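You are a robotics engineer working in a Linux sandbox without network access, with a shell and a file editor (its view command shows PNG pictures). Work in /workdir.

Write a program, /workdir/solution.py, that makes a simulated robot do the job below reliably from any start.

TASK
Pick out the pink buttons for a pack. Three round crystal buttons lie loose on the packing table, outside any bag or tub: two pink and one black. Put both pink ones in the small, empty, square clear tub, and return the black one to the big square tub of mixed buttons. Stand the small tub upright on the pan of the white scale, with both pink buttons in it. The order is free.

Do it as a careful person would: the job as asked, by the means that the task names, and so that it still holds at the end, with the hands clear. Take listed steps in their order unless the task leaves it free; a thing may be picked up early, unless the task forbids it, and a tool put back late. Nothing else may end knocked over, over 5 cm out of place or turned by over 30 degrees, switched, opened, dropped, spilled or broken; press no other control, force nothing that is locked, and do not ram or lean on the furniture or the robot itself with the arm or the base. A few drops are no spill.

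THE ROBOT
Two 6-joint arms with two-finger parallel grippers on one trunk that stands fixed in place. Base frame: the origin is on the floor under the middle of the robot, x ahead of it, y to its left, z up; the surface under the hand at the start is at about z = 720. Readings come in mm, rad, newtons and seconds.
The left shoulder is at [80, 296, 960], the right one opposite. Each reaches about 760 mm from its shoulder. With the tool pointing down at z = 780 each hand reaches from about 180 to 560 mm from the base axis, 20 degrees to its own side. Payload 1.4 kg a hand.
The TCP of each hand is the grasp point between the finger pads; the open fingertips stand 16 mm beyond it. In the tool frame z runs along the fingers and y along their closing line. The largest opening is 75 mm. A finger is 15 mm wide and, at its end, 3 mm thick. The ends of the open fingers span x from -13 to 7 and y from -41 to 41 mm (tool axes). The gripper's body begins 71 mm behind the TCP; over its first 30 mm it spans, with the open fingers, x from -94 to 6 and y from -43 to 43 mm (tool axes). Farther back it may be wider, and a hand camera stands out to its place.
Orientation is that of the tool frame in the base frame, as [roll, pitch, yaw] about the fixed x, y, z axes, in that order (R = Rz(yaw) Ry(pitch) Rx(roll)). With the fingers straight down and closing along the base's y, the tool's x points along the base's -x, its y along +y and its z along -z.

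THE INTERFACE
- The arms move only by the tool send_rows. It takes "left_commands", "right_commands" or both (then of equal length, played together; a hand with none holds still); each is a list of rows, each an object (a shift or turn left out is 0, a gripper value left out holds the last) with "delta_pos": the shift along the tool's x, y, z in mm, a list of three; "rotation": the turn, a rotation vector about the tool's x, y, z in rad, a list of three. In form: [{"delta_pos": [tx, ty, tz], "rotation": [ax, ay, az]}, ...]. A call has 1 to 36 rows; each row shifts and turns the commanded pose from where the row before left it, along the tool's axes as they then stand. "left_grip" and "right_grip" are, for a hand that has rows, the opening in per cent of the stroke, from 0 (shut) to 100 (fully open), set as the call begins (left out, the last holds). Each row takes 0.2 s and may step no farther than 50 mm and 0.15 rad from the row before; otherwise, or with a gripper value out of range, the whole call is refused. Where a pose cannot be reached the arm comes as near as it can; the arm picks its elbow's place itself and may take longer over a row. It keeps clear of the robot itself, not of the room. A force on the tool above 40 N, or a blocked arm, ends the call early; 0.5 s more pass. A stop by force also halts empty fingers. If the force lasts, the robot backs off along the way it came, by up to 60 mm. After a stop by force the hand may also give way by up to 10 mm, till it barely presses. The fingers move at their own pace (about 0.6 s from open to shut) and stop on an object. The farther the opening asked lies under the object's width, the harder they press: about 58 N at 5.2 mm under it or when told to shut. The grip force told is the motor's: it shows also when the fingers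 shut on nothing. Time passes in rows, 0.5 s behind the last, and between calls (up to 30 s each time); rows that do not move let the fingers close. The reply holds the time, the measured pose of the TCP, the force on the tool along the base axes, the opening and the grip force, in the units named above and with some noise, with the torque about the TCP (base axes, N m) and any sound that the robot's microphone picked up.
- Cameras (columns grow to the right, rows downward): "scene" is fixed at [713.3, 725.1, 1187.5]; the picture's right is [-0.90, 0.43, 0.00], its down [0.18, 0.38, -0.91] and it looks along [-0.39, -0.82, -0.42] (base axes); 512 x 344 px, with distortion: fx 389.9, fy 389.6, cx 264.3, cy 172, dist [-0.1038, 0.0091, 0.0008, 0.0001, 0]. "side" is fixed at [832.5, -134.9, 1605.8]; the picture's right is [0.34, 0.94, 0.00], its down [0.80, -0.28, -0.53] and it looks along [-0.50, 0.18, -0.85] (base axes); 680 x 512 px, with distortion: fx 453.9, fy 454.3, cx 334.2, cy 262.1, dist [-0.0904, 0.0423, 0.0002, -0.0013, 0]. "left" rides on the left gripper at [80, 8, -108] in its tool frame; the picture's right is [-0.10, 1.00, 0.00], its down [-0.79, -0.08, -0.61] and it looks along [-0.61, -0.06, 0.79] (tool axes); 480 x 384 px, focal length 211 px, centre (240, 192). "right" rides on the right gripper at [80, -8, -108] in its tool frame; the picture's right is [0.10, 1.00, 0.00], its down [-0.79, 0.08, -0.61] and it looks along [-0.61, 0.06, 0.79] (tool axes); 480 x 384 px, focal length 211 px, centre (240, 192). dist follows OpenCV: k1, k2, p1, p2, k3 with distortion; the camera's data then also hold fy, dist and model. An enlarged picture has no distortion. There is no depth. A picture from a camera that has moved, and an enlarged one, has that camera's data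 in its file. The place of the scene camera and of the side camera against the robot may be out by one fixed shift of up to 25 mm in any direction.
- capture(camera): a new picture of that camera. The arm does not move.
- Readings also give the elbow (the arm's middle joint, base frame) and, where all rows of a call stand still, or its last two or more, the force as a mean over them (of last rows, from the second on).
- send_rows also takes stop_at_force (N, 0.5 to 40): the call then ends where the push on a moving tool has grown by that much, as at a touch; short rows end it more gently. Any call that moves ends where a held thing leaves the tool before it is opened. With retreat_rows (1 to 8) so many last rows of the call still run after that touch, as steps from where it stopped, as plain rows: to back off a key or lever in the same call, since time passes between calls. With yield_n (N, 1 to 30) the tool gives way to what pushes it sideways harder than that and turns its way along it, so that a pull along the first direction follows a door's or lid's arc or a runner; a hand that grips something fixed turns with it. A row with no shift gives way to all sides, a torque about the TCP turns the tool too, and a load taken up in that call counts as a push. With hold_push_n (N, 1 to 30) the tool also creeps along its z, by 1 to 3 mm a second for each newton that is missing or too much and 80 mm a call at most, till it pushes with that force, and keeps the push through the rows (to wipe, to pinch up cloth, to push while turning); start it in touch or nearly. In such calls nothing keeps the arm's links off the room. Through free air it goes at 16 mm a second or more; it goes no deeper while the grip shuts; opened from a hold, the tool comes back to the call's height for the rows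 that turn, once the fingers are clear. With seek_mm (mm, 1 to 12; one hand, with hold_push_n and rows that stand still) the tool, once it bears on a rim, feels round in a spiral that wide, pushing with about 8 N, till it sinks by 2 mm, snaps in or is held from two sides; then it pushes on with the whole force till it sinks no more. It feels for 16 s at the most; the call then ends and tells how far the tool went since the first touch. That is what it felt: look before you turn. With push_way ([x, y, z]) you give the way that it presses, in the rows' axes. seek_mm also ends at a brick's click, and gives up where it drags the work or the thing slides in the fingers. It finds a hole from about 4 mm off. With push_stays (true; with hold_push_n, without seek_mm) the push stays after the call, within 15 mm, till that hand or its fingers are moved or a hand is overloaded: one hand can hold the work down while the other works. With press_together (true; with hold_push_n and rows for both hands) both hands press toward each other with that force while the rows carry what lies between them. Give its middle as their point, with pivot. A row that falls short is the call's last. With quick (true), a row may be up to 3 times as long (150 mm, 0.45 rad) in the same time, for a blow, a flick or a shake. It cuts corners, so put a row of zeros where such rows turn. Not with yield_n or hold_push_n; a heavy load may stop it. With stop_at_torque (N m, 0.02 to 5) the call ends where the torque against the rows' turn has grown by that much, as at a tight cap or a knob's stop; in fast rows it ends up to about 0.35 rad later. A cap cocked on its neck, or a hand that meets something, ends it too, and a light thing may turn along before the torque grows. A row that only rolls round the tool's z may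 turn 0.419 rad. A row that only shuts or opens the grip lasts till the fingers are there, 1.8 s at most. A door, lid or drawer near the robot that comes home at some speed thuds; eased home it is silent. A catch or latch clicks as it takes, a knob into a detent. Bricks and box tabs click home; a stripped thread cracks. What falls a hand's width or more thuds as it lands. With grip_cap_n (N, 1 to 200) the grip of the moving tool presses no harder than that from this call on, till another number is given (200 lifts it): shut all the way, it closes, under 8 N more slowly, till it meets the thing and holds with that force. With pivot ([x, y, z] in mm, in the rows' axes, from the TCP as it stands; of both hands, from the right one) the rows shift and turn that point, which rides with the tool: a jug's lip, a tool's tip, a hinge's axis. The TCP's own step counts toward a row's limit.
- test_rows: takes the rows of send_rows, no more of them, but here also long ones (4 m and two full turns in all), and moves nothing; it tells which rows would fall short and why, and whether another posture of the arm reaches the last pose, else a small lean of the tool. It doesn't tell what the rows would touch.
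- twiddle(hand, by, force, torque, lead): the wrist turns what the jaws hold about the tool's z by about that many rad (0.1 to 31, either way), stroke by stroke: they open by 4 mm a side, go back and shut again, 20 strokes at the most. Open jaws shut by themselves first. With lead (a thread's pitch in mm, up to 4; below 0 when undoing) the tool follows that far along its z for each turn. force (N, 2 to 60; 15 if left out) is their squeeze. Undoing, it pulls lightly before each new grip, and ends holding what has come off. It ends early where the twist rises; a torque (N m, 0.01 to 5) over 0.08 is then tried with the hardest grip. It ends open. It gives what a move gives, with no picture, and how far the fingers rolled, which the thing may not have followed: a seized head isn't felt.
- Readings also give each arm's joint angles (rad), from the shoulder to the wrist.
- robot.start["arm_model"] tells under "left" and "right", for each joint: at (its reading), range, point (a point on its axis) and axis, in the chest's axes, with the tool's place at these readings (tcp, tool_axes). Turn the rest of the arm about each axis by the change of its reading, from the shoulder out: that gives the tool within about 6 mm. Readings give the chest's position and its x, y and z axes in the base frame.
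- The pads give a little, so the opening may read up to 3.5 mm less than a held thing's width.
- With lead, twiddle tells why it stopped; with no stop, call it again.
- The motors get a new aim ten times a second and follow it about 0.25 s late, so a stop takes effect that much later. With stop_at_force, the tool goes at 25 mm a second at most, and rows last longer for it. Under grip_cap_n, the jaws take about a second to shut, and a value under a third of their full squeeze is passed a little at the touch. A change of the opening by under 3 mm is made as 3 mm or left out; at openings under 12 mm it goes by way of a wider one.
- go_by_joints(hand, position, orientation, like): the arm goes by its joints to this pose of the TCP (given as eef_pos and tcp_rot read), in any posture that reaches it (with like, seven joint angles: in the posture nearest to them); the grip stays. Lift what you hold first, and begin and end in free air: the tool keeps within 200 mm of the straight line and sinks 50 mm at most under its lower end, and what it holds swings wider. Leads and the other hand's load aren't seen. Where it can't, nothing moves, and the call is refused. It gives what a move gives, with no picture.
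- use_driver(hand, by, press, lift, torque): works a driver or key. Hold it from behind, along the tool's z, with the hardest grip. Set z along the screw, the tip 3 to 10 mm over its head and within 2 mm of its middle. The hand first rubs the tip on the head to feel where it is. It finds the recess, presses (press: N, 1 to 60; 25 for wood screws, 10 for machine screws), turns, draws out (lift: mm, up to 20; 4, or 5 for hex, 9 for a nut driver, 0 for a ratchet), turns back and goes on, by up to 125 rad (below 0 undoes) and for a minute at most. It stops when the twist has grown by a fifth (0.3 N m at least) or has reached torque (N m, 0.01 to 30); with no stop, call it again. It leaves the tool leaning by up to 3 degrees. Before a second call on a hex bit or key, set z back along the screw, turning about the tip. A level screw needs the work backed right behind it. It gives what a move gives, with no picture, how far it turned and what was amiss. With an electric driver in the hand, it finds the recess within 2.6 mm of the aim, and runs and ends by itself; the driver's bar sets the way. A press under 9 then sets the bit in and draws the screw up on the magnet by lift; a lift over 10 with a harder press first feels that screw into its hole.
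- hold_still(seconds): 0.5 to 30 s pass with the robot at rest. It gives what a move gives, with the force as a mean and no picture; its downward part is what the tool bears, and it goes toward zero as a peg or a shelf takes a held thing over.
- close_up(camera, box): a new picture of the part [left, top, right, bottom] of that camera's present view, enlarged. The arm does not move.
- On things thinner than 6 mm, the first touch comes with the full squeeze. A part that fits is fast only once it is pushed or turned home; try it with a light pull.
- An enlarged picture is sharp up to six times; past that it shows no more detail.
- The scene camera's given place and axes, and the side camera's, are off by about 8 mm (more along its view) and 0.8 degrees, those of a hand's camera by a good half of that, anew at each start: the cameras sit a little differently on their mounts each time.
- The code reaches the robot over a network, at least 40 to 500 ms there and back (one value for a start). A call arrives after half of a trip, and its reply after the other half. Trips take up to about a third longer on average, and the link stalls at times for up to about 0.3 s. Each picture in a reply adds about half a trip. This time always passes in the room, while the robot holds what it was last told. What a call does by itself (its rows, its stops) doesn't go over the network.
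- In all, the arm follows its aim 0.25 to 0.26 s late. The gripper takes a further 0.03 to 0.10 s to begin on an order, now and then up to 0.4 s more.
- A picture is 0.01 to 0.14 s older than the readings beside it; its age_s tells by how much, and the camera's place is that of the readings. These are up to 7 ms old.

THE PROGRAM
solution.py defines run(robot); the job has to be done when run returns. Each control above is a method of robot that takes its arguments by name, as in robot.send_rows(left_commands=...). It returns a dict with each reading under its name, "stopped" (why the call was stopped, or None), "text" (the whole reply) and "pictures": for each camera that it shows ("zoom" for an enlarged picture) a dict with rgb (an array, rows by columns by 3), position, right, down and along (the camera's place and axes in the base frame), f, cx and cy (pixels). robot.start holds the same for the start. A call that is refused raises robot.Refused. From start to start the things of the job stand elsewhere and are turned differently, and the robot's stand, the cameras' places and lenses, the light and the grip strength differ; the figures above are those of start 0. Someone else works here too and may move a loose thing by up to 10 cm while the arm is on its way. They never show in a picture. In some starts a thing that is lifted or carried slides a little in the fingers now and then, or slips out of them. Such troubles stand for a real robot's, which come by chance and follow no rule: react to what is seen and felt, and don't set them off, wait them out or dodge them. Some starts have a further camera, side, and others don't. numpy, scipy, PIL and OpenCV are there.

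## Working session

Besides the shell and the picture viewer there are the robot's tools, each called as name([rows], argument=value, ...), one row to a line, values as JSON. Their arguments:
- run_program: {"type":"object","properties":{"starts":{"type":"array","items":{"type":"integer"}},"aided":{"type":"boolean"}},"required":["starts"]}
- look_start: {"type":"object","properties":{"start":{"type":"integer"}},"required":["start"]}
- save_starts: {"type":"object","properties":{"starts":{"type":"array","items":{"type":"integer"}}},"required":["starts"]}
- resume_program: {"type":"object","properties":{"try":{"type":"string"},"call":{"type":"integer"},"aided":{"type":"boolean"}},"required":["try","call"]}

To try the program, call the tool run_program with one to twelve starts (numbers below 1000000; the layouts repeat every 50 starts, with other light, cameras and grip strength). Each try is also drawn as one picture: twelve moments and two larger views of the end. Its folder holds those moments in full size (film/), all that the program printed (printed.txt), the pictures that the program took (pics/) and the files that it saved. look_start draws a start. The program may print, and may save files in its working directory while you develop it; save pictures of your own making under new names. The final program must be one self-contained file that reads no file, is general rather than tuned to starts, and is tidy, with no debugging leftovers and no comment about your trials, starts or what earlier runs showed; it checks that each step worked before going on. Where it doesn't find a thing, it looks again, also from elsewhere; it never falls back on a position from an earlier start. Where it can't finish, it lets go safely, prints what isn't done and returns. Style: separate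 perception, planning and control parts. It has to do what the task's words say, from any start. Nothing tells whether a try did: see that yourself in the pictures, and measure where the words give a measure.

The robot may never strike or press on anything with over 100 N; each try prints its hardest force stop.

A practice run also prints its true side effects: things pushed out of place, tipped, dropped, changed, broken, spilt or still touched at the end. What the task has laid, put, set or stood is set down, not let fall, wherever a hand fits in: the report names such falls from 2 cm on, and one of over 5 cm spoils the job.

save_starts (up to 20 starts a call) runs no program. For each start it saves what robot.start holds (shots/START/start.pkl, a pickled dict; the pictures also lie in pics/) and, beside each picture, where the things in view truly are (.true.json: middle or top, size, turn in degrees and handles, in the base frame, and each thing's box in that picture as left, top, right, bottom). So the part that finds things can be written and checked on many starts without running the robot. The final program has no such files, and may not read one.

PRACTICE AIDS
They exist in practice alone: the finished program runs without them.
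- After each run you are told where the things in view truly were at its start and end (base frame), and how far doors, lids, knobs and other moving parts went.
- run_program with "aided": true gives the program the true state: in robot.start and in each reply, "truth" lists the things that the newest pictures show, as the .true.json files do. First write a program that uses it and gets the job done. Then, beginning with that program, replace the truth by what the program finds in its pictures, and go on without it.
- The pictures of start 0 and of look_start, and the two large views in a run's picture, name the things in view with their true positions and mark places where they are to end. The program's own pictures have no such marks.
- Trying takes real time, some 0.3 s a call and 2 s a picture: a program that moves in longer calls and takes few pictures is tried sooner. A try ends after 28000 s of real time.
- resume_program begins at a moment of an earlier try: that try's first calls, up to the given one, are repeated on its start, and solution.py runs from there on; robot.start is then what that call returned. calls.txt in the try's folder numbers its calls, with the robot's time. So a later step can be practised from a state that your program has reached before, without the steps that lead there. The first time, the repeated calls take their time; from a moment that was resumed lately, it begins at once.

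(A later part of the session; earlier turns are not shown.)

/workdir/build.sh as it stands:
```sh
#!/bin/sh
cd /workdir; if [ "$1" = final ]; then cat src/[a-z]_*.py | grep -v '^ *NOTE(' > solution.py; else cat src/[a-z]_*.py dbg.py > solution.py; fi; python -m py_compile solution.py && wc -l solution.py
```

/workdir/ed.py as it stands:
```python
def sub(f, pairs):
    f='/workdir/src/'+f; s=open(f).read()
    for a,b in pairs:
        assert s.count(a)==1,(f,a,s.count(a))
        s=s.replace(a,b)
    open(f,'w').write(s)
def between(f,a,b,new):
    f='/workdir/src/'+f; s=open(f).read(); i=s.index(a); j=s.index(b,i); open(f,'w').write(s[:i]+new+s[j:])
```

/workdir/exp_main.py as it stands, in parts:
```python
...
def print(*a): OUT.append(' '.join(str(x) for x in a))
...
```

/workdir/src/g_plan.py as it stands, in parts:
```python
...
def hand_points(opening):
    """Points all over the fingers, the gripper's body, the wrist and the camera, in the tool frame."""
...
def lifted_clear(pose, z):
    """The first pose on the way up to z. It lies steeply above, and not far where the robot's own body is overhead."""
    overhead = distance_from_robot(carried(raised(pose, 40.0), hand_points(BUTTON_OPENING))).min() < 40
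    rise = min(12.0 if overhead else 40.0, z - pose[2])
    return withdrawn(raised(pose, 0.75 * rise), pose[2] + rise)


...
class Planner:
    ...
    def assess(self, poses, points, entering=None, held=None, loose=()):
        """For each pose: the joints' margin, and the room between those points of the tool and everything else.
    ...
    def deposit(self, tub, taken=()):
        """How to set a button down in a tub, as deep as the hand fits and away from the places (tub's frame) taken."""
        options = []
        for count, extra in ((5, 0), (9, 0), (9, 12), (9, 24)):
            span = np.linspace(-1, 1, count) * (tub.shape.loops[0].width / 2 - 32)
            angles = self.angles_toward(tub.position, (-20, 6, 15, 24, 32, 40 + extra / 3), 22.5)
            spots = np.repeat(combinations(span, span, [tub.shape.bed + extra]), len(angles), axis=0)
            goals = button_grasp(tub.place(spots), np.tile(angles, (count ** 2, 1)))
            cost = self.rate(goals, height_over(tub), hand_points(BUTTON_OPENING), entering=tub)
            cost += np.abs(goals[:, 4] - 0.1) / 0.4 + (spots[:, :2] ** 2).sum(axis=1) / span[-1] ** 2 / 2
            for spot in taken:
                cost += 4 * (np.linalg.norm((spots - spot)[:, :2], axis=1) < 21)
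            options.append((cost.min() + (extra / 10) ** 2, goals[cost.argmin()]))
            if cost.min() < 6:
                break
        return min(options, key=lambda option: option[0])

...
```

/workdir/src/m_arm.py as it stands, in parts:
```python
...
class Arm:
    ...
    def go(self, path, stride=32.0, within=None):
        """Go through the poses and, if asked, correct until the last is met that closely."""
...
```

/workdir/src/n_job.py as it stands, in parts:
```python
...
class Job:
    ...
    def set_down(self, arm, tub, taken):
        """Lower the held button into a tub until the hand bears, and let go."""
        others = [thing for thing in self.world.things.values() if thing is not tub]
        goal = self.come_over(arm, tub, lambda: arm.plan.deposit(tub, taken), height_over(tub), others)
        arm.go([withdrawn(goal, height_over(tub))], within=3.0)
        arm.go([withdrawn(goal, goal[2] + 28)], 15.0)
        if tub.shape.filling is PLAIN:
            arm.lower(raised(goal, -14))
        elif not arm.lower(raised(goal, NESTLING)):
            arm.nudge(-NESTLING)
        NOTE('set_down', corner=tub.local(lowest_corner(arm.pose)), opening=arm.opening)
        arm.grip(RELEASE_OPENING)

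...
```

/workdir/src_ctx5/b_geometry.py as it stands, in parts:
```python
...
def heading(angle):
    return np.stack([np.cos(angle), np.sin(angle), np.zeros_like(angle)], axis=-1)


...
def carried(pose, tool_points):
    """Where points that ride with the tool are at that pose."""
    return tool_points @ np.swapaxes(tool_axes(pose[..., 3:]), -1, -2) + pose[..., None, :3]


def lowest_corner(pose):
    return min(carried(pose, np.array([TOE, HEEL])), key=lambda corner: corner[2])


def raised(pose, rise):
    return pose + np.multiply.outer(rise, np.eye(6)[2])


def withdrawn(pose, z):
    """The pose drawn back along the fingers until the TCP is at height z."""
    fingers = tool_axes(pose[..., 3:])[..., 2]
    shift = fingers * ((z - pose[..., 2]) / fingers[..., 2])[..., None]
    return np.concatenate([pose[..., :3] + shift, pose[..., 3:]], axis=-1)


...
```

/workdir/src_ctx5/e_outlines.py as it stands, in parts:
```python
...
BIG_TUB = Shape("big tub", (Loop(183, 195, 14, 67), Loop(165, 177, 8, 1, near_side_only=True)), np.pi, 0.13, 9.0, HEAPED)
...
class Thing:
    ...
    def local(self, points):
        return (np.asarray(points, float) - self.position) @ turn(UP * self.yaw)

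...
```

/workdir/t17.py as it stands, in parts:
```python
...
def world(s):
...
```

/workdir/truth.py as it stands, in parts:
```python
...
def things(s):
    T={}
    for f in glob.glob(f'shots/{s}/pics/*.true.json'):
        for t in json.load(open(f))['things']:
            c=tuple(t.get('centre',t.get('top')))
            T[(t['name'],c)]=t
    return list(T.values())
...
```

run_program(starts=[172,222,187,127,119])

```text
start 172: the program ran to its end; ended at 1348 s after 881 calls; force stops 0; side effects: none; picture: runs/028_start172/film.png
truly, at the start (base frame, mm): crystal button middle [673.0, 273.0, 723.0], turned -85.0 degrees; small tub middle [499.0, -18.0, 745.0], turned -99.0 degrees; crystal button middle [322.0, -126.0, 723.0], turned -179.0 degrees; button scale pan top [628.0, -280.0, 738.0], turned -90.0 degrees; crystal button middle [590.0, 232.0, 723.0], turned -138.0 degrees; square tub middle [713.0, -13.0, 754.0], turned -102.0 degrees; button scale tare button middle [524.0, -335.0, 739.0], slid to -0.0 (shut 0.0, open 2.0); hanging shirt middle [516.0, 755.0, 1187.0], its own corners [[219.0, 767.0, 918.0], [814.0, 741.0, 876.0], [713.0, 755.0, 1479.0], [314.0, 755.0, 1482.0]], 12% lying open; lilac crystal button middle [622.0, 484.0, 728.0], turned -72.0 degrees; crystal button middle [622.0, 510.0, 728.0], turned -18.0 degrees; button scale middle [610.0, -280.0, 729.0], turned -90.0 degrees; crystal button middle [624.0, 449.0, 727.0], turned -37.0 degrees; crystal button middle [623.0, 434.0, 727.0], turned -24.0 degrees; lilac crystal button middle [629.0, 498.0, 728.0], turned -48.0 degrees; lilac crystal button middle [624.0, 399.0, 728.0], turned 55.0 degrees
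truly, at the end (base frame, mm): crystal button middle [619.0, -262.0, 745.0], turned -135.0 degrees; small tub middle [635.0, -282.0, 763.0], turned -140.0 degrees; crystal button middle [635.0, -284.0, 745.0], turned -163.0 degrees; button scale pan top [628.0, -280.0, 738.0], turned -90.0 degrees; crystal button middle [590.0, 232.0, 723.0], turned -138.0 degrees; square tub middle [713.0, -13.0, 754.0], turned -102.0 degrees; button scale tare button middle [524.0, -335.0, 739.0], slid to -0.0 (shut 0.0, open 2.0)
truly, parts that move: button scale tare button slides from 0 (shut) to 2 (open) mm: -0 at the start, -0 to -0 on the way, -0 at the end
Setback: neither hand can move the black button to its place.
Setback: neither hand can move the black button to its place.
Setback: neither hand can move the black button to its place.
Setback: neither hand can move the black button to its place.
Setback: neither hand can move the black button to its place.
Setback: neither hand can move the black button to its place.
Setback: neither hand can move the black button to its place.
Setback: neither hand can move the black button to its place.
Setback: neither hand can move the black button to its place.
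Setback: neither hand can move the black button to its place.
Setback: neither hand can move the black button to its place.
Setback: neither hand can move the black button to its place.
Setback: neither hand can move the black button to its place.
Setback: neither hand can move the black button to its place.
Setback: neither hand can move the black button to its place.
Setback: neither hand can move the black button to its place.
Not done: the black button is not in the big tub.

start 222: the program ran to its end; ended at 992 s after 657 calls; force stops 0; side effects: none; picture: runs/028_start222/film.png
truly, at the start (base frame, mm): crystal button middle [673.0, 273.0, 723.0], turned -85.0 degrees; small tub middle [499.0, -18.0, 745.0], turned -99.0 degrees; crystal button middle [322.0, -126.0, 723.0], turned -179.0 degrees; button scale pan top [628.0, -280.0, 738.0], turned -90.0 degrees; crystal button middle [590.0, 232.0, 723.0], turned -138.0 degrees; square tub middle [713.0, -13.0, 754.0], turned -102.0 degrees; hanging shirt middle [516.0, 755.0, 1187.0], its own corners [[219.0, 767.0, 918.0], [814.0, 741.0, 876.0], [713.0, 755.0, 1479.0], [314.0, 755.0, 1482.0]], 12% lying open
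truly, at the end (base frame, mm): crystal button middle [619.0, -262.0, 745.0], turned -149.0 degrees; small tub middle [630.0, -283.0, 763.0], turned -155.0 degrees; crystal button middle [630.0, -287.0, 745.0], turned 166.0 degrees; button scale pan top [628.0, -280.0, 738.0], turned -90.0 degrees; crystal button middle [690.0, 23.0, 743.0], turned -142.0 degrees; square tub middle [713.0, -13.0, 754.0], turned -102.0 degrees; button scale tare button middle [524.0, -335.0, 739.0], slid to -0.0 (shut 0.0, open 2.0)
truly, parts that move: button scale tare button slides from 0 (shut) to 2 (open) mm: -0 at the start, -0 to -0 on the way, -0 at the end
Setback: neither hand can move the black button to its place.
Setback: neither hand can move the black button to its place.
Setback: neither hand can move the black button to its place.
Setback: neither hand can move the black button to its place.
Setback: neither hand can move the black button to its place.
Setback: neither hand can move the black button to its place.
Setback: neither hand can move the black button to its place.
Setback: neither hand can move the black button to its place.
Setback: neither hand can move the black button to its place.
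Done.

start 187: the program ran to its end; ended at 323 s after 248 calls; force stops 0; side effects: none; picture: runs/028_start187/film.png
truly, at the start (base frame, mm): crystal button middle [488.0, 171.0, 723.0], turned -8.0 degrees; small tub middle [355.0, 50.0, 745.0], turned 24.0 degrees; crystal button middle [298.0, -147.0, 723.0], turned -162.0 degrees; button scale pan top [628.0, -280.0, 738.0], turned -90.0 degrees; crystal button middle [650.0, 138.0, 723.0], turned -142.0 degrees; square tub middle [650.0, -58.0, 754.0], turned 166.0 degrees; button scale tare button middle [524.0, -335.0, 739.0], slid to -0.0 (shut 0.0, open 2.0); button scale middle [610.0, -280.0, 729.0], turned -90.0 degrees; hanging shirt middle [516.0, 755.0, 1187.0], its own corners [[219.0, 767.0, 918.0], [814.0, 741.0, 876.0], [713.0, 755.0, 1479.0], [314.0, 755.0, 1482.0]], 12% lying open; lilac crystal button middle [624.0, 399.0, 728.0], turned 55.0 degrees; lilac crystal button middle [625.0, 384.0, 728.0], turned 84.0 degrees
truly, at the end (base frame, mm): crystal button middle [631.0, -277.0, 745.0], turned -145.0 degrees; small tub middle [627.0, -278.0, 763.0], turned -65.0 degrees; crystal button middle [651.0, -268.0, 745.0], turned 133.0 degrees; button scale pan top [628.0, -280.0, 738.0], turned -90.0 degrees; crystal button middle [617.0, -6.0, 744.0], turned -67.0 degrees; square tub middle [650.0, -58.0, 754.0], turned 166.0 degrees; button scale tare button middle [524.0, -335.0, 739.0], slid to -0.0 (shut 0.0, open 2.0)
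truly, parts that move: button scale tare button slides from 0 (shut) to 2 (open) mm: -0 at the start, -0 to -0 on the way, -0 at the end
Done.

start 127: the program ran to its end; ended at 381 s after 281 calls; force stops 0; side effects: none; picture: runs/028_start127/film.png
truly, at the start (base frame, mm): crystal button middle [512.0, 199.0, 723.0], turned 139.0 degrees; small tub middle [388.0, 142.0, 745.0], turned 26.0 degrees; crystal button middle [277.0, -18.0, 723.0], turned 159.0 degrees; button scale pan top [578.0, -130.0, 738.0], turned -90.0 degrees; crystal button middle [449.0, 241.0, 723.0], turned 4.0 degrees; square tub middle [633.0, 155.0, 754.0], turned -90.0 degrees; button scale tare button middle [474.0, -185.0, 739.0], slid to -0.0 (shut 0.0, open 2.0); button scale middle [560.0, -130.0, 729.0], turned -90.0 degrees; lilac crystal button middle [653.0, 337.0, 723.0], turned -6.0 degrees; lilac crystal button middle [664.0, 311.0, 723.0], turned 26.0 degrees; lilac crystal button middle [666.0, 330.0, 723.0], turned 4.0 degrees; lilac crystal button middle [667.0, 346.0, 723.0], turned -76.0 degrees; lilac crystal button middle [678.0, 318.0, 723.0], turned 86.0 degrees; small zip bag middle [684.0, 337.0, 724.0], its own corners [[632.0, 346.0, 725.0], [657.0, 292.0, 725.0], [737.0, 327.0, 722.0], [712.0, 382.0, 721.0]], 100% lying open; lilac crystal button middle [681.0, 351.0, 723.0], turned -36.0 degrees; lilac crystal button middle [686.0, 337.0, 723.0], turned -86.0 degrees
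truly, at the end (base frame, mm): crystal button middle [540.0, -116.0, 745.0], turned 151.0 degrees; small tub middle [579.0, -128.0, 763.0], turned -5.0 degrees; crystal button middle [563.0, -91.0, 745.0], turned -167.0 degrees; button scale pan top [578.0, -130.0, 738.0], turned -90.0 degrees; crystal button middle [607.0, 196.0, 738.0], turned -86.0 degrees; square tub middle [636.0, 154.0, 754.0], turned -91.0 degrees; button scale tare button middle [474.0, -185.0, 739.0], slid to -0.0 (shut 0.0, open 2.0); lilac crystal button middle [589.0, 537.0, 729.0], turned -66.0 degrees; lilac crystal button middle [588.0, 550.0, 730.0], turned 84.0 degrees; narrow zip bag of seven lilac buttons middle [604.0, 538.0, 735.0], its own corners [[557.0, 561.0, 730.0], [560.0, 509.0, 729.0], [653.0, 514.0, 738.0], [649.0, 567.0, 739.0]], 100% lying open; lilac crystal button middle [601.0, 545.0, 732.0], turned -43.0 degrees
truly, parts that move: button scale tare button slides from 0 (shut) to 2 (open) mm: -0 at the start, -0 to -0 on the way, -0 at the end
Done.

start 119: the program ran to its end; ended at 324 s after 287 calls; force stops 0; side effects: none; picture: runs/028_start119/film.png
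truly, at the start (base frame, mm): crystal button middle [662.0, 286.0, 723.0], turned -7.0 degrees; small tub middle [342.0, -53.0, 745.0], turned 140.0 degrees; crystal button middle [337.0, -182.0, 723.0], turned -2.0 degrees; button scale pan top [628.0, -280.0, 738.0], turned -90.0 degrees; crystal button middle [552.0, 100.0, 723.0], turned 37.0 degrees; square tub middle [566.0, -65.0, 754.0], turned -9.0 degrees; lilac crystal button middle [624.0, 399.0, 728.0], turned 55.0 degrees; lilac crystal button middle [625.0, 384.0, 728.0], turned 84.0 degrees; lilac crystal button middle [638.0, 400.0, 730.0], turned 84.0 degrees; lilac crystal button middle [634.0, 374.0, 729.0], turned 42.0 degrees; lilac crystal button middle [639.0, 387.0, 729.0], turned -66.0 degrees; hanging shirt middle [516.0, 755.0, 1187.0], its own corners [[219.0, 767.0, 918.0], [814.0, 741.0, 876.0], [713.0, 755.0, 1479.0], [314.0, 755.0, 1482.0]], 12% lying open; narrow zip bag of eight lilac buttons middle [650.0, 442.0, 734.0], its own corners [[697.0, 418.0, 728.0], [694.0, 471.0, 729.0], [602.0, 466.0, 738.0], [605.0, 413.0, 737.0]], 100% lying open; oblong tub middle [652.0, 442.0, 745.0], turned -87.0 degrees
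truly, at the end (base frame, mm): crystal button middle [624.0, -271.0, 745.0], turned -46.0 degrees; small tub middle [632.0, -274.0, 763.0], turned 151.0 degrees; crystal button middle [648.0, -267.0, 745.0], turned 35.0 degrees; button scale pan top [628.0, -280.0, 738.0], turned -90.0 degrees; crystal button middle [531.0, -36.0, 740.0], turned -174.0 degrees; square tub middle [566.0, -65.0, 754.0], turned -9.0 degrees; button scale tare button middle [524.0, -335.0, 739.0], slid to -0.0 (shut 0.0, open 2.0)
truly, parts that move: button scale tare button slides from 0 (shut) to 2 (open) mm: -0 at the start, -0 to -0 on the way, -0 at the end
Done.
```

```bash
cd /workdir; sed -i 's/((5, 0), (9, 0), (9, 12), (9, 24))/((5, 0), (9, 0), (9, 12), (9, 24), (9, 34), (9, 44))/' src/g_plan.py; ./build.sh; cat > t37.py <<'E'
from t17 import *
W,P=world(22); p=P['left']; tub=W.things[BIG_TUB]; base=tub.position.copy()
for d in (-10,0,8,16,24,32,40):
    tub.position=base+d*heading(np.radians(-26)); t=time.time()
    c,g=p.deposit(tub); m,r=p.assess(np.array([g,withdrawn(g,827),lifted_clear(g,830)]),hand_points(28),entering=tub)
    print(d,round(c,1),np.degrees(g[3:5]).round(),tub.local(lowest_corner(g)).round(),(m*100).round(),r.round(),'cam',(carried(g,hand_points(28))[:,2].min()-720).round(),round(time.time()-t,1))
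E
python t37.py; grep -A22 'thing=big tub' runs/028_start222/out.txt | head -26 | sed 's/  */ /g' | cut -c1-130
```

```text
1581 solution.py
-10 11.3 [-26.  48.] [-16. -32.  33.] [19. 81. 32.] [14. 24. 34.] cam 20.0 0.9
0 14.7 [-26.  48.] [-33. -32.  33.] [ 5. 76. 23.] [14. 24. 37.] cam 20.0 1.1
8 17.3 [-26.  51.] [-33. -32.  43.] [13. 77. 30.] [18. 25. 42.] cam 22.0 1.0
16 20.0 [-26.  51.] [-16. -49.  43.] [21. 80. 36.] [ 8. 25. 29.] cam 22.0 1.3
24 20.9 [-26.  51.] [-49. -49.  43.] [19. 79. 34.] [ 7. 25. 28.] cam 22.0 1.2
32 25.7 [-26.  55.] [-33. -48.  53.] [19. 75. 36.] [14. 25. 39.] cam 23.0 1.2
40 28.2 [-26.  55.] [-49. -48.  53.] [ 9. 71. 30.] [12. 25. 35.] cam 23.0 1.1
[646] sight view=166 thing=big tub ok=True at=[707.6 -19.6 720. ] moved=[ 5.4 -10.4 0. ] turned=1.61
[646] go side=l n=1 to=[616.5 48. 827. -24.1 48. 0. ] d=13.89 miss_before=[-0.5 0.3 -0.4 0.3 0.1 0.2]
[647] go side=l n=1 to=[647. 34.3 796.9 -24.1 48. 0. ] d=43.94 miss_before=[-0.8 0.1 -2.5 -0.7 -0.1 0.1]
[648] go side=l n=1 to=[675.4 21.6 794.6 -24.1 48. 0. ] d=30.24 miss_before=[ 1.3 0.2 1.2 0.1 0.2 -0.1]
[649] sunk sunk=24.79 missed=0.00 limit=22.51 force=[ 8.3 -3.2 -4.3] at=[668.2 24.9 773.3]
[649] lower touched=False off=[-7.2 3.3 -4.6 0.2 -2.6 0.1]
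[650] set_down corner=[ 40.2 -34.2 23.3] opening=13.00
[651] grip side=l asked=[24.] width=23.90 force=[ 5.4 -1.9 -0.8] at=[671.8 23. 771.2]
[651] grip side=l asked=[24.] width=23.90 force=[ 5.4 -1.9 -0.8] at=[671.8 23. 771.2]
[651] go side=l n=1 to=[662.1 27.3 811.2 -23.9 46.6 0.1] d=41.37 miss_before=[ -3.6 1.4 -23.4 0.2 -1.4 0.1]
[652] go side=l n=1 to=[643.9 35.3 830. -23.9 46.6 0.1] d=29.05 miss_before=[-1.3 0.1 -3.5 0. -0.2 -0. ]
[653] go side=l n=1 to=[567.8 51.6 888.4 -26.3 40. 0. ] d=95.37 miss_before=[ 0.2 -0.3 3.7 -0.1 -0.2 -0. ]
[656] sight view=167 thing=big tub ok=True at=[712.6 -23.2 720. ] moved=[ 5. -3.6 0. ] turned=-1.28
[656] grip side=l asked=[24.] width=23.90 force=[ 9.6 -5.6 -0.9] at=[572.9 48.9 898.5]
[656] grip side=r asked=[75.] width=75.00 force=[-1.3 0.3 -0.7] at=[ 248.1 -429.7 980.6]
[656] go side=l n=1 to=[250. 430. 980. 25. 0. 0.] d=506.12 miss_before=[ 5.2 -2.7 10.1 -0.1 1.7 -0.2]
[657] end real=2167.03
```

```bash
cd /workdir; python - <<'E'
from ed import *
sub('n_job.py',[("arm.go([withdrawn(goal, goal[2] + 28)], 15.0)","arm.go([raised(goal, 28)], 15.0)")])
E
./build.sh
```

```text
1581 solution.py
```

run_program(starts=[172,272,322,112,116,120])

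```text
start 172: the program ran to its end; ended at 468 s after 366 calls; force stops 0; side effects: none; picture: runs/029_start172/film.png
truly, at the start (base frame, mm): crystal button middle [673.0, 273.0, 723.0], turned -85.0 degrees; small tub middle [499.0, -18.0, 745.0], turned -99.0 degrees; crystal button middle [322.0, -126.0, 723.0], turned -179.0 degrees; button scale pan top [628.0, -280.0, 738.0], turned -90.0 degrees; crystal button middle [590.0, 232.0, 723.0], turned -138.0 degrees; square tub middle [713.0, -13.0, 754.0], turned -102.0 degrees; button scale tare button middle [524.0, -335.0, 739.0], slid to -0.0 (shut 0.0, open 2.0); hanging shirt middle [516.0, 755.0, 1187.0], its own corners [[219.0, 767.0, 918.0], [814.0, 741.0, 876.0], [713.0, 755.0, 1479.0], [314.0, 755.0, 1482.0]], 12% lying open; lilac crystal button middle [622.0, 484.0, 728.0], turned -72.0 degrees; crystal button middle [622.0, 510.0, 728.0], turned -18.0 degrees; button scale middle [610.0, -280.0, 729.0], turned -90.0 degrees; crystal button middle [624.0, 449.0, 727.0], turned -37.0 degrees; crystal button middle [623.0, 434.0, 727.0], turned -24.0 degrees; lilac crystal button middle [629.0, 498.0, 728.0], turned -48.0 degrees; lilac crystal button middle [624.0, 399.0, 728.0], turned 55.0 degrees
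truly, at the end (base frame, mm): crystal button middle [622.0, -270.0, 745.0], turned 127.0 degrees; small tub middle [633.0, -284.0, 763.0], turned -140.0 degrees; crystal button middle [633.0, -288.0, 745.0], turned -167.0 degrees; button scale pan top [628.0, -280.0, 738.0], turned -90.0 degrees; crystal button middle [691.0, 23.0, 744.0], turned -63.0 degrees; square tub middle [713.0, -13.0, 754.0], turned -102.0 degrees; button scale tare button middle [524.0, -335.0, 739.0], slid to -0.0 (shut 0.0, open 2.0)
truly, parts that move: button scale tare button slides from 0 (shut) to 2 (open) mm: -0 at the start, -0 to -0 on the way, -0 at the end
Setback: the left arm was stopped: stopped in row 16 (left hand): the held thing left the tool; the commanded pose is now the measured one.
Setback: the pink button does not show in the small tub.
Setback: neither hand can move the pink button to its place.
Done.

start 272: the program ran to its end; ended at 323 s after 285 calls; force stops 0; side effects: none; picture: runs/029_start272/film.png
truly, at the start (base frame, mm): small tub middle [499.0, -18.0, 745.0], turned -99.0 degrees; crystal button middle [322.0, -126.0, 723.0], turned -179.0 degrees; button scale pan top [628.0, -280.0, 738.0], turned -90.0 degrees; crystal button middle [590.0, 232.0, 723.0], turned -138.0 degrees; square tub middle [713.0, -13.0, 754.0], turned -102.0 degrees; button scale tare button middle [524.0, -335.0, 739.0], slid to -0.0 (shut 0.0, open 2.0); button scale middle [610.0, -280.0, 729.0], turned -90.0 degrees; hanging shirt middle [516.0, 755.0, 1187.0], its own corners [[219.0, 767.0, 918.0], [814.0, 741.0, 876.0], [713.0, 755.0, 1479.0], [314.0, 755.0, 1482.0]], 12% lying open
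truly, at the end (base frame, mm): crystal button middle [616.0, -261.0, 745.0], turned -131.0 degrees; small tub middle [633.0, -282.0, 763.0], turned -140.0 degrees; crystal button middle [633.0, -285.0, 745.0], turned 95.0 degrees; button scale pan top [628.0, -280.0, 738.0], turned -90.0 degrees; crystal button middle [694.0, 25.0, 745.0], turned -150.0 degrees; square tub middle [713.0, -13.0, 754.0], turned -102.0 degrees; button scale tare button middle [524.0, -335.0, 739.0], slid to -0.0 (shut 0.0, open 2.0)
truly, parts that move: button scale tare button slides from 0 (shut) to 2 (open) mm: -0 at the start, -0 to -0 on the way, -0 at the end
Done.

start 322: the program ran to its end; ended at 310 s after 254 calls; force stops 0; side effects: none; picture: runs/029_start322/film.png
truly, at the start (base frame, mm): crystal button middle [673.0, 273.0, 723.0], turned -85.0 degrees; small tub middle [499.0, -18.0, 745.0], turned -99.0 degrees; crystal button middle [322.0, -126.0, 723.0], turned -179.0 degrees; button scale pan top [628.0, -280.0, 738.0], turned -90.0 degrees; crystal button middle [590.0, 232.0, 723.0], turned -138.0 degrees; square tub middle [713.0, -13.0, 754.0], turned -102.0 degrees; hanging shirt middle [516.0, 755.0, 1187.0], its own corners [[219.0, 767.0, 918.0], [814.0, 741.0, 876.0], [713.0, 755.0, 1479.0], [314.0, 755.0, 1482.0]], 12% lying open
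truly, at the end (base frame, mm): crystal button middle [619.0, -258.0, 745.0], turned -152.0 degrees; small tub middle [631.0, -279.0, 763.0], turned -155.0 degrees; crystal button middle [633.0, -279.0, 745.0], turned 92.0 degrees; button scale pan top [628.0, -280.0, 738.0], turned -90.0 degrees; crystal button middle [693.0, 23.0, 744.0], turned 58.0 degrees; square tub middle [713.0, -13.0, 754.0], turned -102.0 degrees; button scale tare button middle [524.0, -335.0, 739.0], slid to -0.0 (shut 0.0, open 2.0)
truly, parts that move: button scale tare button slides from 0 (shut) to 2 (open) mm: -0 at the start, -0 to -0 on the way, -0 at the end
Done.

start 112: the program ran to its end; ended at 288 s after 234 calls; force stops 0; side effects: none; picture: runs/029_start112/film.png
truly, at the start (base frame, mm): crystal button middle [488.0, 411.0, 723.0], turned -71.0 degrees; small tub middle [314.0, 42.0, 745.0], turned 109.0 degrees; crystal button middle [326.0, -148.0, 723.0], turned -170.0 degrees; button scale pan top [578.0, -180.0, 738.0], turned -90.0 degrees; crystal button middle [535.0, 337.0, 723.0], turned 103.0 degrees; square tub middle [649.0, 65.0, 754.0], turned 18.0 degrees; button scale tare button middle [474.0, -235.0, 739.0], slid to -0.0 (shut 0.0, open 2.0); button scale middle [560.0, -180.0, 729.0], turned -90.0 degrees
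truly, at the end (base frame, mm): crystal button middle [592.0, -154.0, 745.0], turned 156.0 degrees; small tub middle [579.0, -178.0, 763.0], turned 58.0 degrees; crystal button middle [573.0, -188.0, 745.0], turned -154.0 degrees; button scale pan top [578.0, -180.0, 738.0], turned -90.0 degrees; crystal button middle [609.0, 85.0, 739.0], turned 99.0 degrees; square tub middle [649.0, 65.0, 754.0], turned 18.0 degrees; button scale tare button middle [474.0, -235.0, 739.0], slid to -0.0 (shut 0.0, open 2.0); lilac crystal button middle [575.0, 484.0, 728.0], turned 84.0 degrees; lilac crystal button middle [574.0, 499.0, 728.0], turned 55.0 degrees; lilac crystal button middle [584.0, 474.0, 729.0], turned 42.0 degrees; crystal button middle [573.0, 534.0, 727.0], turned -24.0 degrees; lilac crystal button middle [589.0, 487.0, 729.0], turned -66.0 degrees; lilac crystal button middle [588.0, 500.0, 730.0], turned 84.0 degrees; crystal button middle [574.0, 549.0, 727.0], turned -37.0 degrees; lilac crystal button middle [598.0, 476.0, 732.0], turned -13.0 degrees; narrow zip bag of seven lilac buttons middle [604.0, 488.0, 735.0], its own corners [[557.0, 511.0, 730.0], [560.0, 459.0, 729.0], [653.0, 464.0, 738.0], [649.0, 517.0, 739.0]], 100% lying open
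truly, parts that move: button scale tare button slides from 0 (shut) to 2 (open) mm: -0 at the start, -0 to -0 on the way, -0 at the end
Done.

start 116: the program ran to its end; ended at 385 s after 259 calls; force stops 0; side effects: none; picture: runs/029_start116/film.png
truly, at the start (base frame, mm): crystal button middle [562.0, 323.0, 723.0], turned -39.0 degrees; small tub middle [346.0, 131.0, 745.0], turned 13.0 degrees; crystal button middle [332.0, -49.0, 723.0], turned -38.0 degrees; button scale pan top [528.0, -230.0, 738.0], turned -90.0 degrees; crystal button middle [505.0, 266.0, 723.0], turned -49.0 degrees; square tub middle [612.0, -8.0, 754.0], turned -6.0 degrees; button scale tare button middle [424.0, -285.0, 739.0], slid to -0.0 (shut 0.0, open 2.0); button scale middle [510.0, -230.0, 729.0], turned -90.0 degrees; hanging shirt middle [416.0, 805.0, 1187.0], its own corners [[119.0, 817.0, 918.0], [714.0, 791.0, 876.0], [613.0, 805.0, 1479.0], [215.0, 805.0, 1482.0]], 12% lying open; crystal button middle [523.0, 484.0, 727.0], turned -24.0 degrees; lilac crystal button middle [522.0, 534.0, 728.0], turned -72.0 degrees; crystal button middle [524.0, 499.0, 727.0], turned -37.0 degrees; lilac crystal button middle [524.0, 449.0, 728.0], turned 55.0 degrees; lilac crystal button middle [525.0, 434.0, 728.0], turned 84.0 degrees; crystal button middle [538.0, 501.0, 727.0], turned -80.0 degrees; lilac crystal button middle [538.0, 450.0, 730.0], turned 84.0 degrees
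truly, at the end (base frame, mm): crystal button middle [546.0, -221.0, 745.0], turned 162.0 degrees; small tub middle [526.0, -230.0, 763.0], turned -66.0 degrees; crystal button middle [522.0, -222.0, 745.0], turned -53.0 degrees; button scale pan top [528.0, -230.0, 738.0], turned -90.0 degrees; crystal button middle [577.0, 22.0, 738.0], turned -118.0 degrees; square tub middle [612.0, -8.0, 754.0], turned -6.0 degrees; button scale tare button middle [424.0, -285.0, 739.0], slid to -0.0 (shut 0.0, open 2.0); lilac crystal button middle [524.0, 449.0, 728.0], turned 55.0 degrees; lilac crystal button middle [525.0, 434.0, 728.0], turned 84.0 degrees; crystal button middle [523.0, 484.0, 727.0], turned -24.0 degrees; lilac crystal button middle [534.0, 424.0, 729.0], turned 42.0 degrees; crystal button middle [524.0, 499.0, 727.0], turned -37.0 degrees; lilac crystal button middle [538.0, 450.0, 730.0], turned 84.0 degrees; lilac crystal button middle [539.0, 437.0, 729.0], turned -66.0 degrees; lilac crystal button middle [522.0, 534.0, 728.0], turned -72.0 degrees; lilac crystal button middle [548.0, 426.0, 732.0], turned -13.0 degrees
truly, parts that move: button scale tare button slides from 0 (shut) to 2 (open) mm: -0 at the start, -0 to -0 on the way, -0 at the end
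Done.

start 120: the program ran to its end; ended at 340 s after 264 calls; force stops 0; side effects: stock black does not stay where it was left; picture: runs/029_start120/film.png
truly, at the start (base frame, mm): crystal button middle [401.0, 367.0, 723.0], turned -98.0 degrees; small tub middle [264.0, 42.0, 745.0], turned -81.0 degrees; crystal button middle [297.0, -118.0, 723.0], turned -4.0 degrees; button scale pan top [478.0, -180.0, 738.0], turned -90.0 degrees; crystal button middle [389.0, 253.0, 723.0], turned 46.0 degrees; square tub middle [507.0, 43.0, 754.0], turned 11.0 degrees; button scale tare button middle [374.0, -235.0, 739.0], slid to -0.0 (shut 0.0, open 2.0); button scale middle [460.0, -180.0, 729.0], turned -90.0 degrees; lilac crystal button middle [552.0, 287.0, 723.0], turned -6.0 degrees; lilac crystal button middle [564.0, 262.0, 723.0], turned 26.0 degrees; lilac crystal button middle [566.0, 280.0, 723.0], turned 5.0 degrees; lilac crystal button middle [567.0, 297.0, 723.0], turned -76.0 degrees; lilac crystal button middle [578.0, 268.0, 723.0], turned 86.0 degrees; small zip bag middle [584.0, 287.0, 724.0], its own corners [[532.0, 296.0, 725.0], [556.0, 242.0, 725.0], [637.0, 278.0, 722.0], [612.0, 332.0, 721.0]], 100% lying open; lilac crystal button middle [581.0, 301.0, 723.0], turned -36.0 degrees; lilac crystal button middle [586.0, 287.0, 723.0], turned -86.0 degrees
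truly, at the end (base frame, mm): crystal button middle [501.0, -187.0, 745.0], turned 79.0 degrees; small tub middle [479.0, -177.0, 763.0], turned -179.0 degrees; crystal button middle [481.0, -176.0, 745.0], turned -33.0 degrees; button scale pan top [478.0, -180.0, 738.0], turned -90.0 degrees; crystal button middle [481.0, 40.0, 732.0], turned -59.0 degrees; square tub middle [507.0, 43.0, 754.0], turned 11.0 degrees; button scale tare button middle [374.0, -235.0, 739.0], slid to -0.0 (shut 0.0, open 2.0); lilac crystal button middle [475.0, 484.0, 728.0], turned 84.0 degrees; lilac crystal button middle [474.0, 499.0, 728.0], turned 55.0 degrees; lilac crystal button middle [484.0, 474.0, 729.0], turned 42.0 degrees; lilac crystal button middle [488.0, 500.0, 730.0], turned 84.0 degrees; crystal button middle [473.0, 534.0, 727.0], turned -24.0 degrees; lilac crystal button middle [498.0, 476.0, 732.0], turned -13.0 degrees; narrow zip bag of seven lilac buttons middle [504.0, 488.0, 735.0], its own corners [[457.0, 511.0, 730.0], [460.0, 459.0, 729.0], [553.0, 464.0, 738.0], [549.0, 517.0, 739.0]], 100% lying open; crystal button middle [474.0, 549.0, 727.0], turned -37.0 degrees; lilac crystal button middle [501.0, 495.0, 732.0], turned -43.0 degrees
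truly, parts that move: button scale tare button slides from 0 (shut) to 2 (open) mm: -0 at the start, -0 to -0 on the way, -0 at the end
Done.
```

```bash
cd /workdir; ls; wc -l src/*.py; cat lg.sh; ls runs | tail -12
```

```text
__pycache__
build.sh
cal1.py
cal2.py
dbg.py
dev.py
ed.py
exp_lib.py
exp_main.py
exp_probe.py
exp_survey.py
grid.py
lg.sh
obs0.pkl
obs3.pkl
obs6.pkl
pics
pnp.py
runs
shots
solution.py
src
src_ctx2
src_ctx3
src_ctx4
src_ctx5
start0
sv.py
t1.py
t10.py
t11.py
t12.py
t13.py
t14.py
t15.py
t16.py
t17.py
t18.py
t19.py
t2.py
t20.py
t20b.py
t21.py
t22.py
t23.py
t24.py
t25.py
t26.py
t27.py
t28.py
t29.py
t3.py
t30.py
t31.py
t32.py
t33.py
t34.py
t35.py
t36.py
t37.py
t4.py
t5.py
t6.py
t7.py
t8.py
t9.py
truth.py
v
   26 src/a_head.py
  154 src/b_geometry.py
  112 src/c_view.py
  120 src/d_buttons.py
  236 src/e_outlines.py
  196 src/f_world.py
  204 src/g_plan.py
  131 src/m_arm.py
  332 src/n_job.py
 1511 total
#!/bin/sh
# lg.sh run start [pattern]
grep -vE '  go|  sunk|  fit' /workdir/runs/$(printf %03d $1)_start$2/out.txt | grep -E "${3:-.}" | sed 's/  */ /g; s/\[ /[/g; s/ \]/]/g' | cut -c1-210
027_start222
028_start119
028_start127
028_start172
028_start187
028_start222
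029_start112
029_start116
029_start120
029_start172
029_start272
029_start322
```

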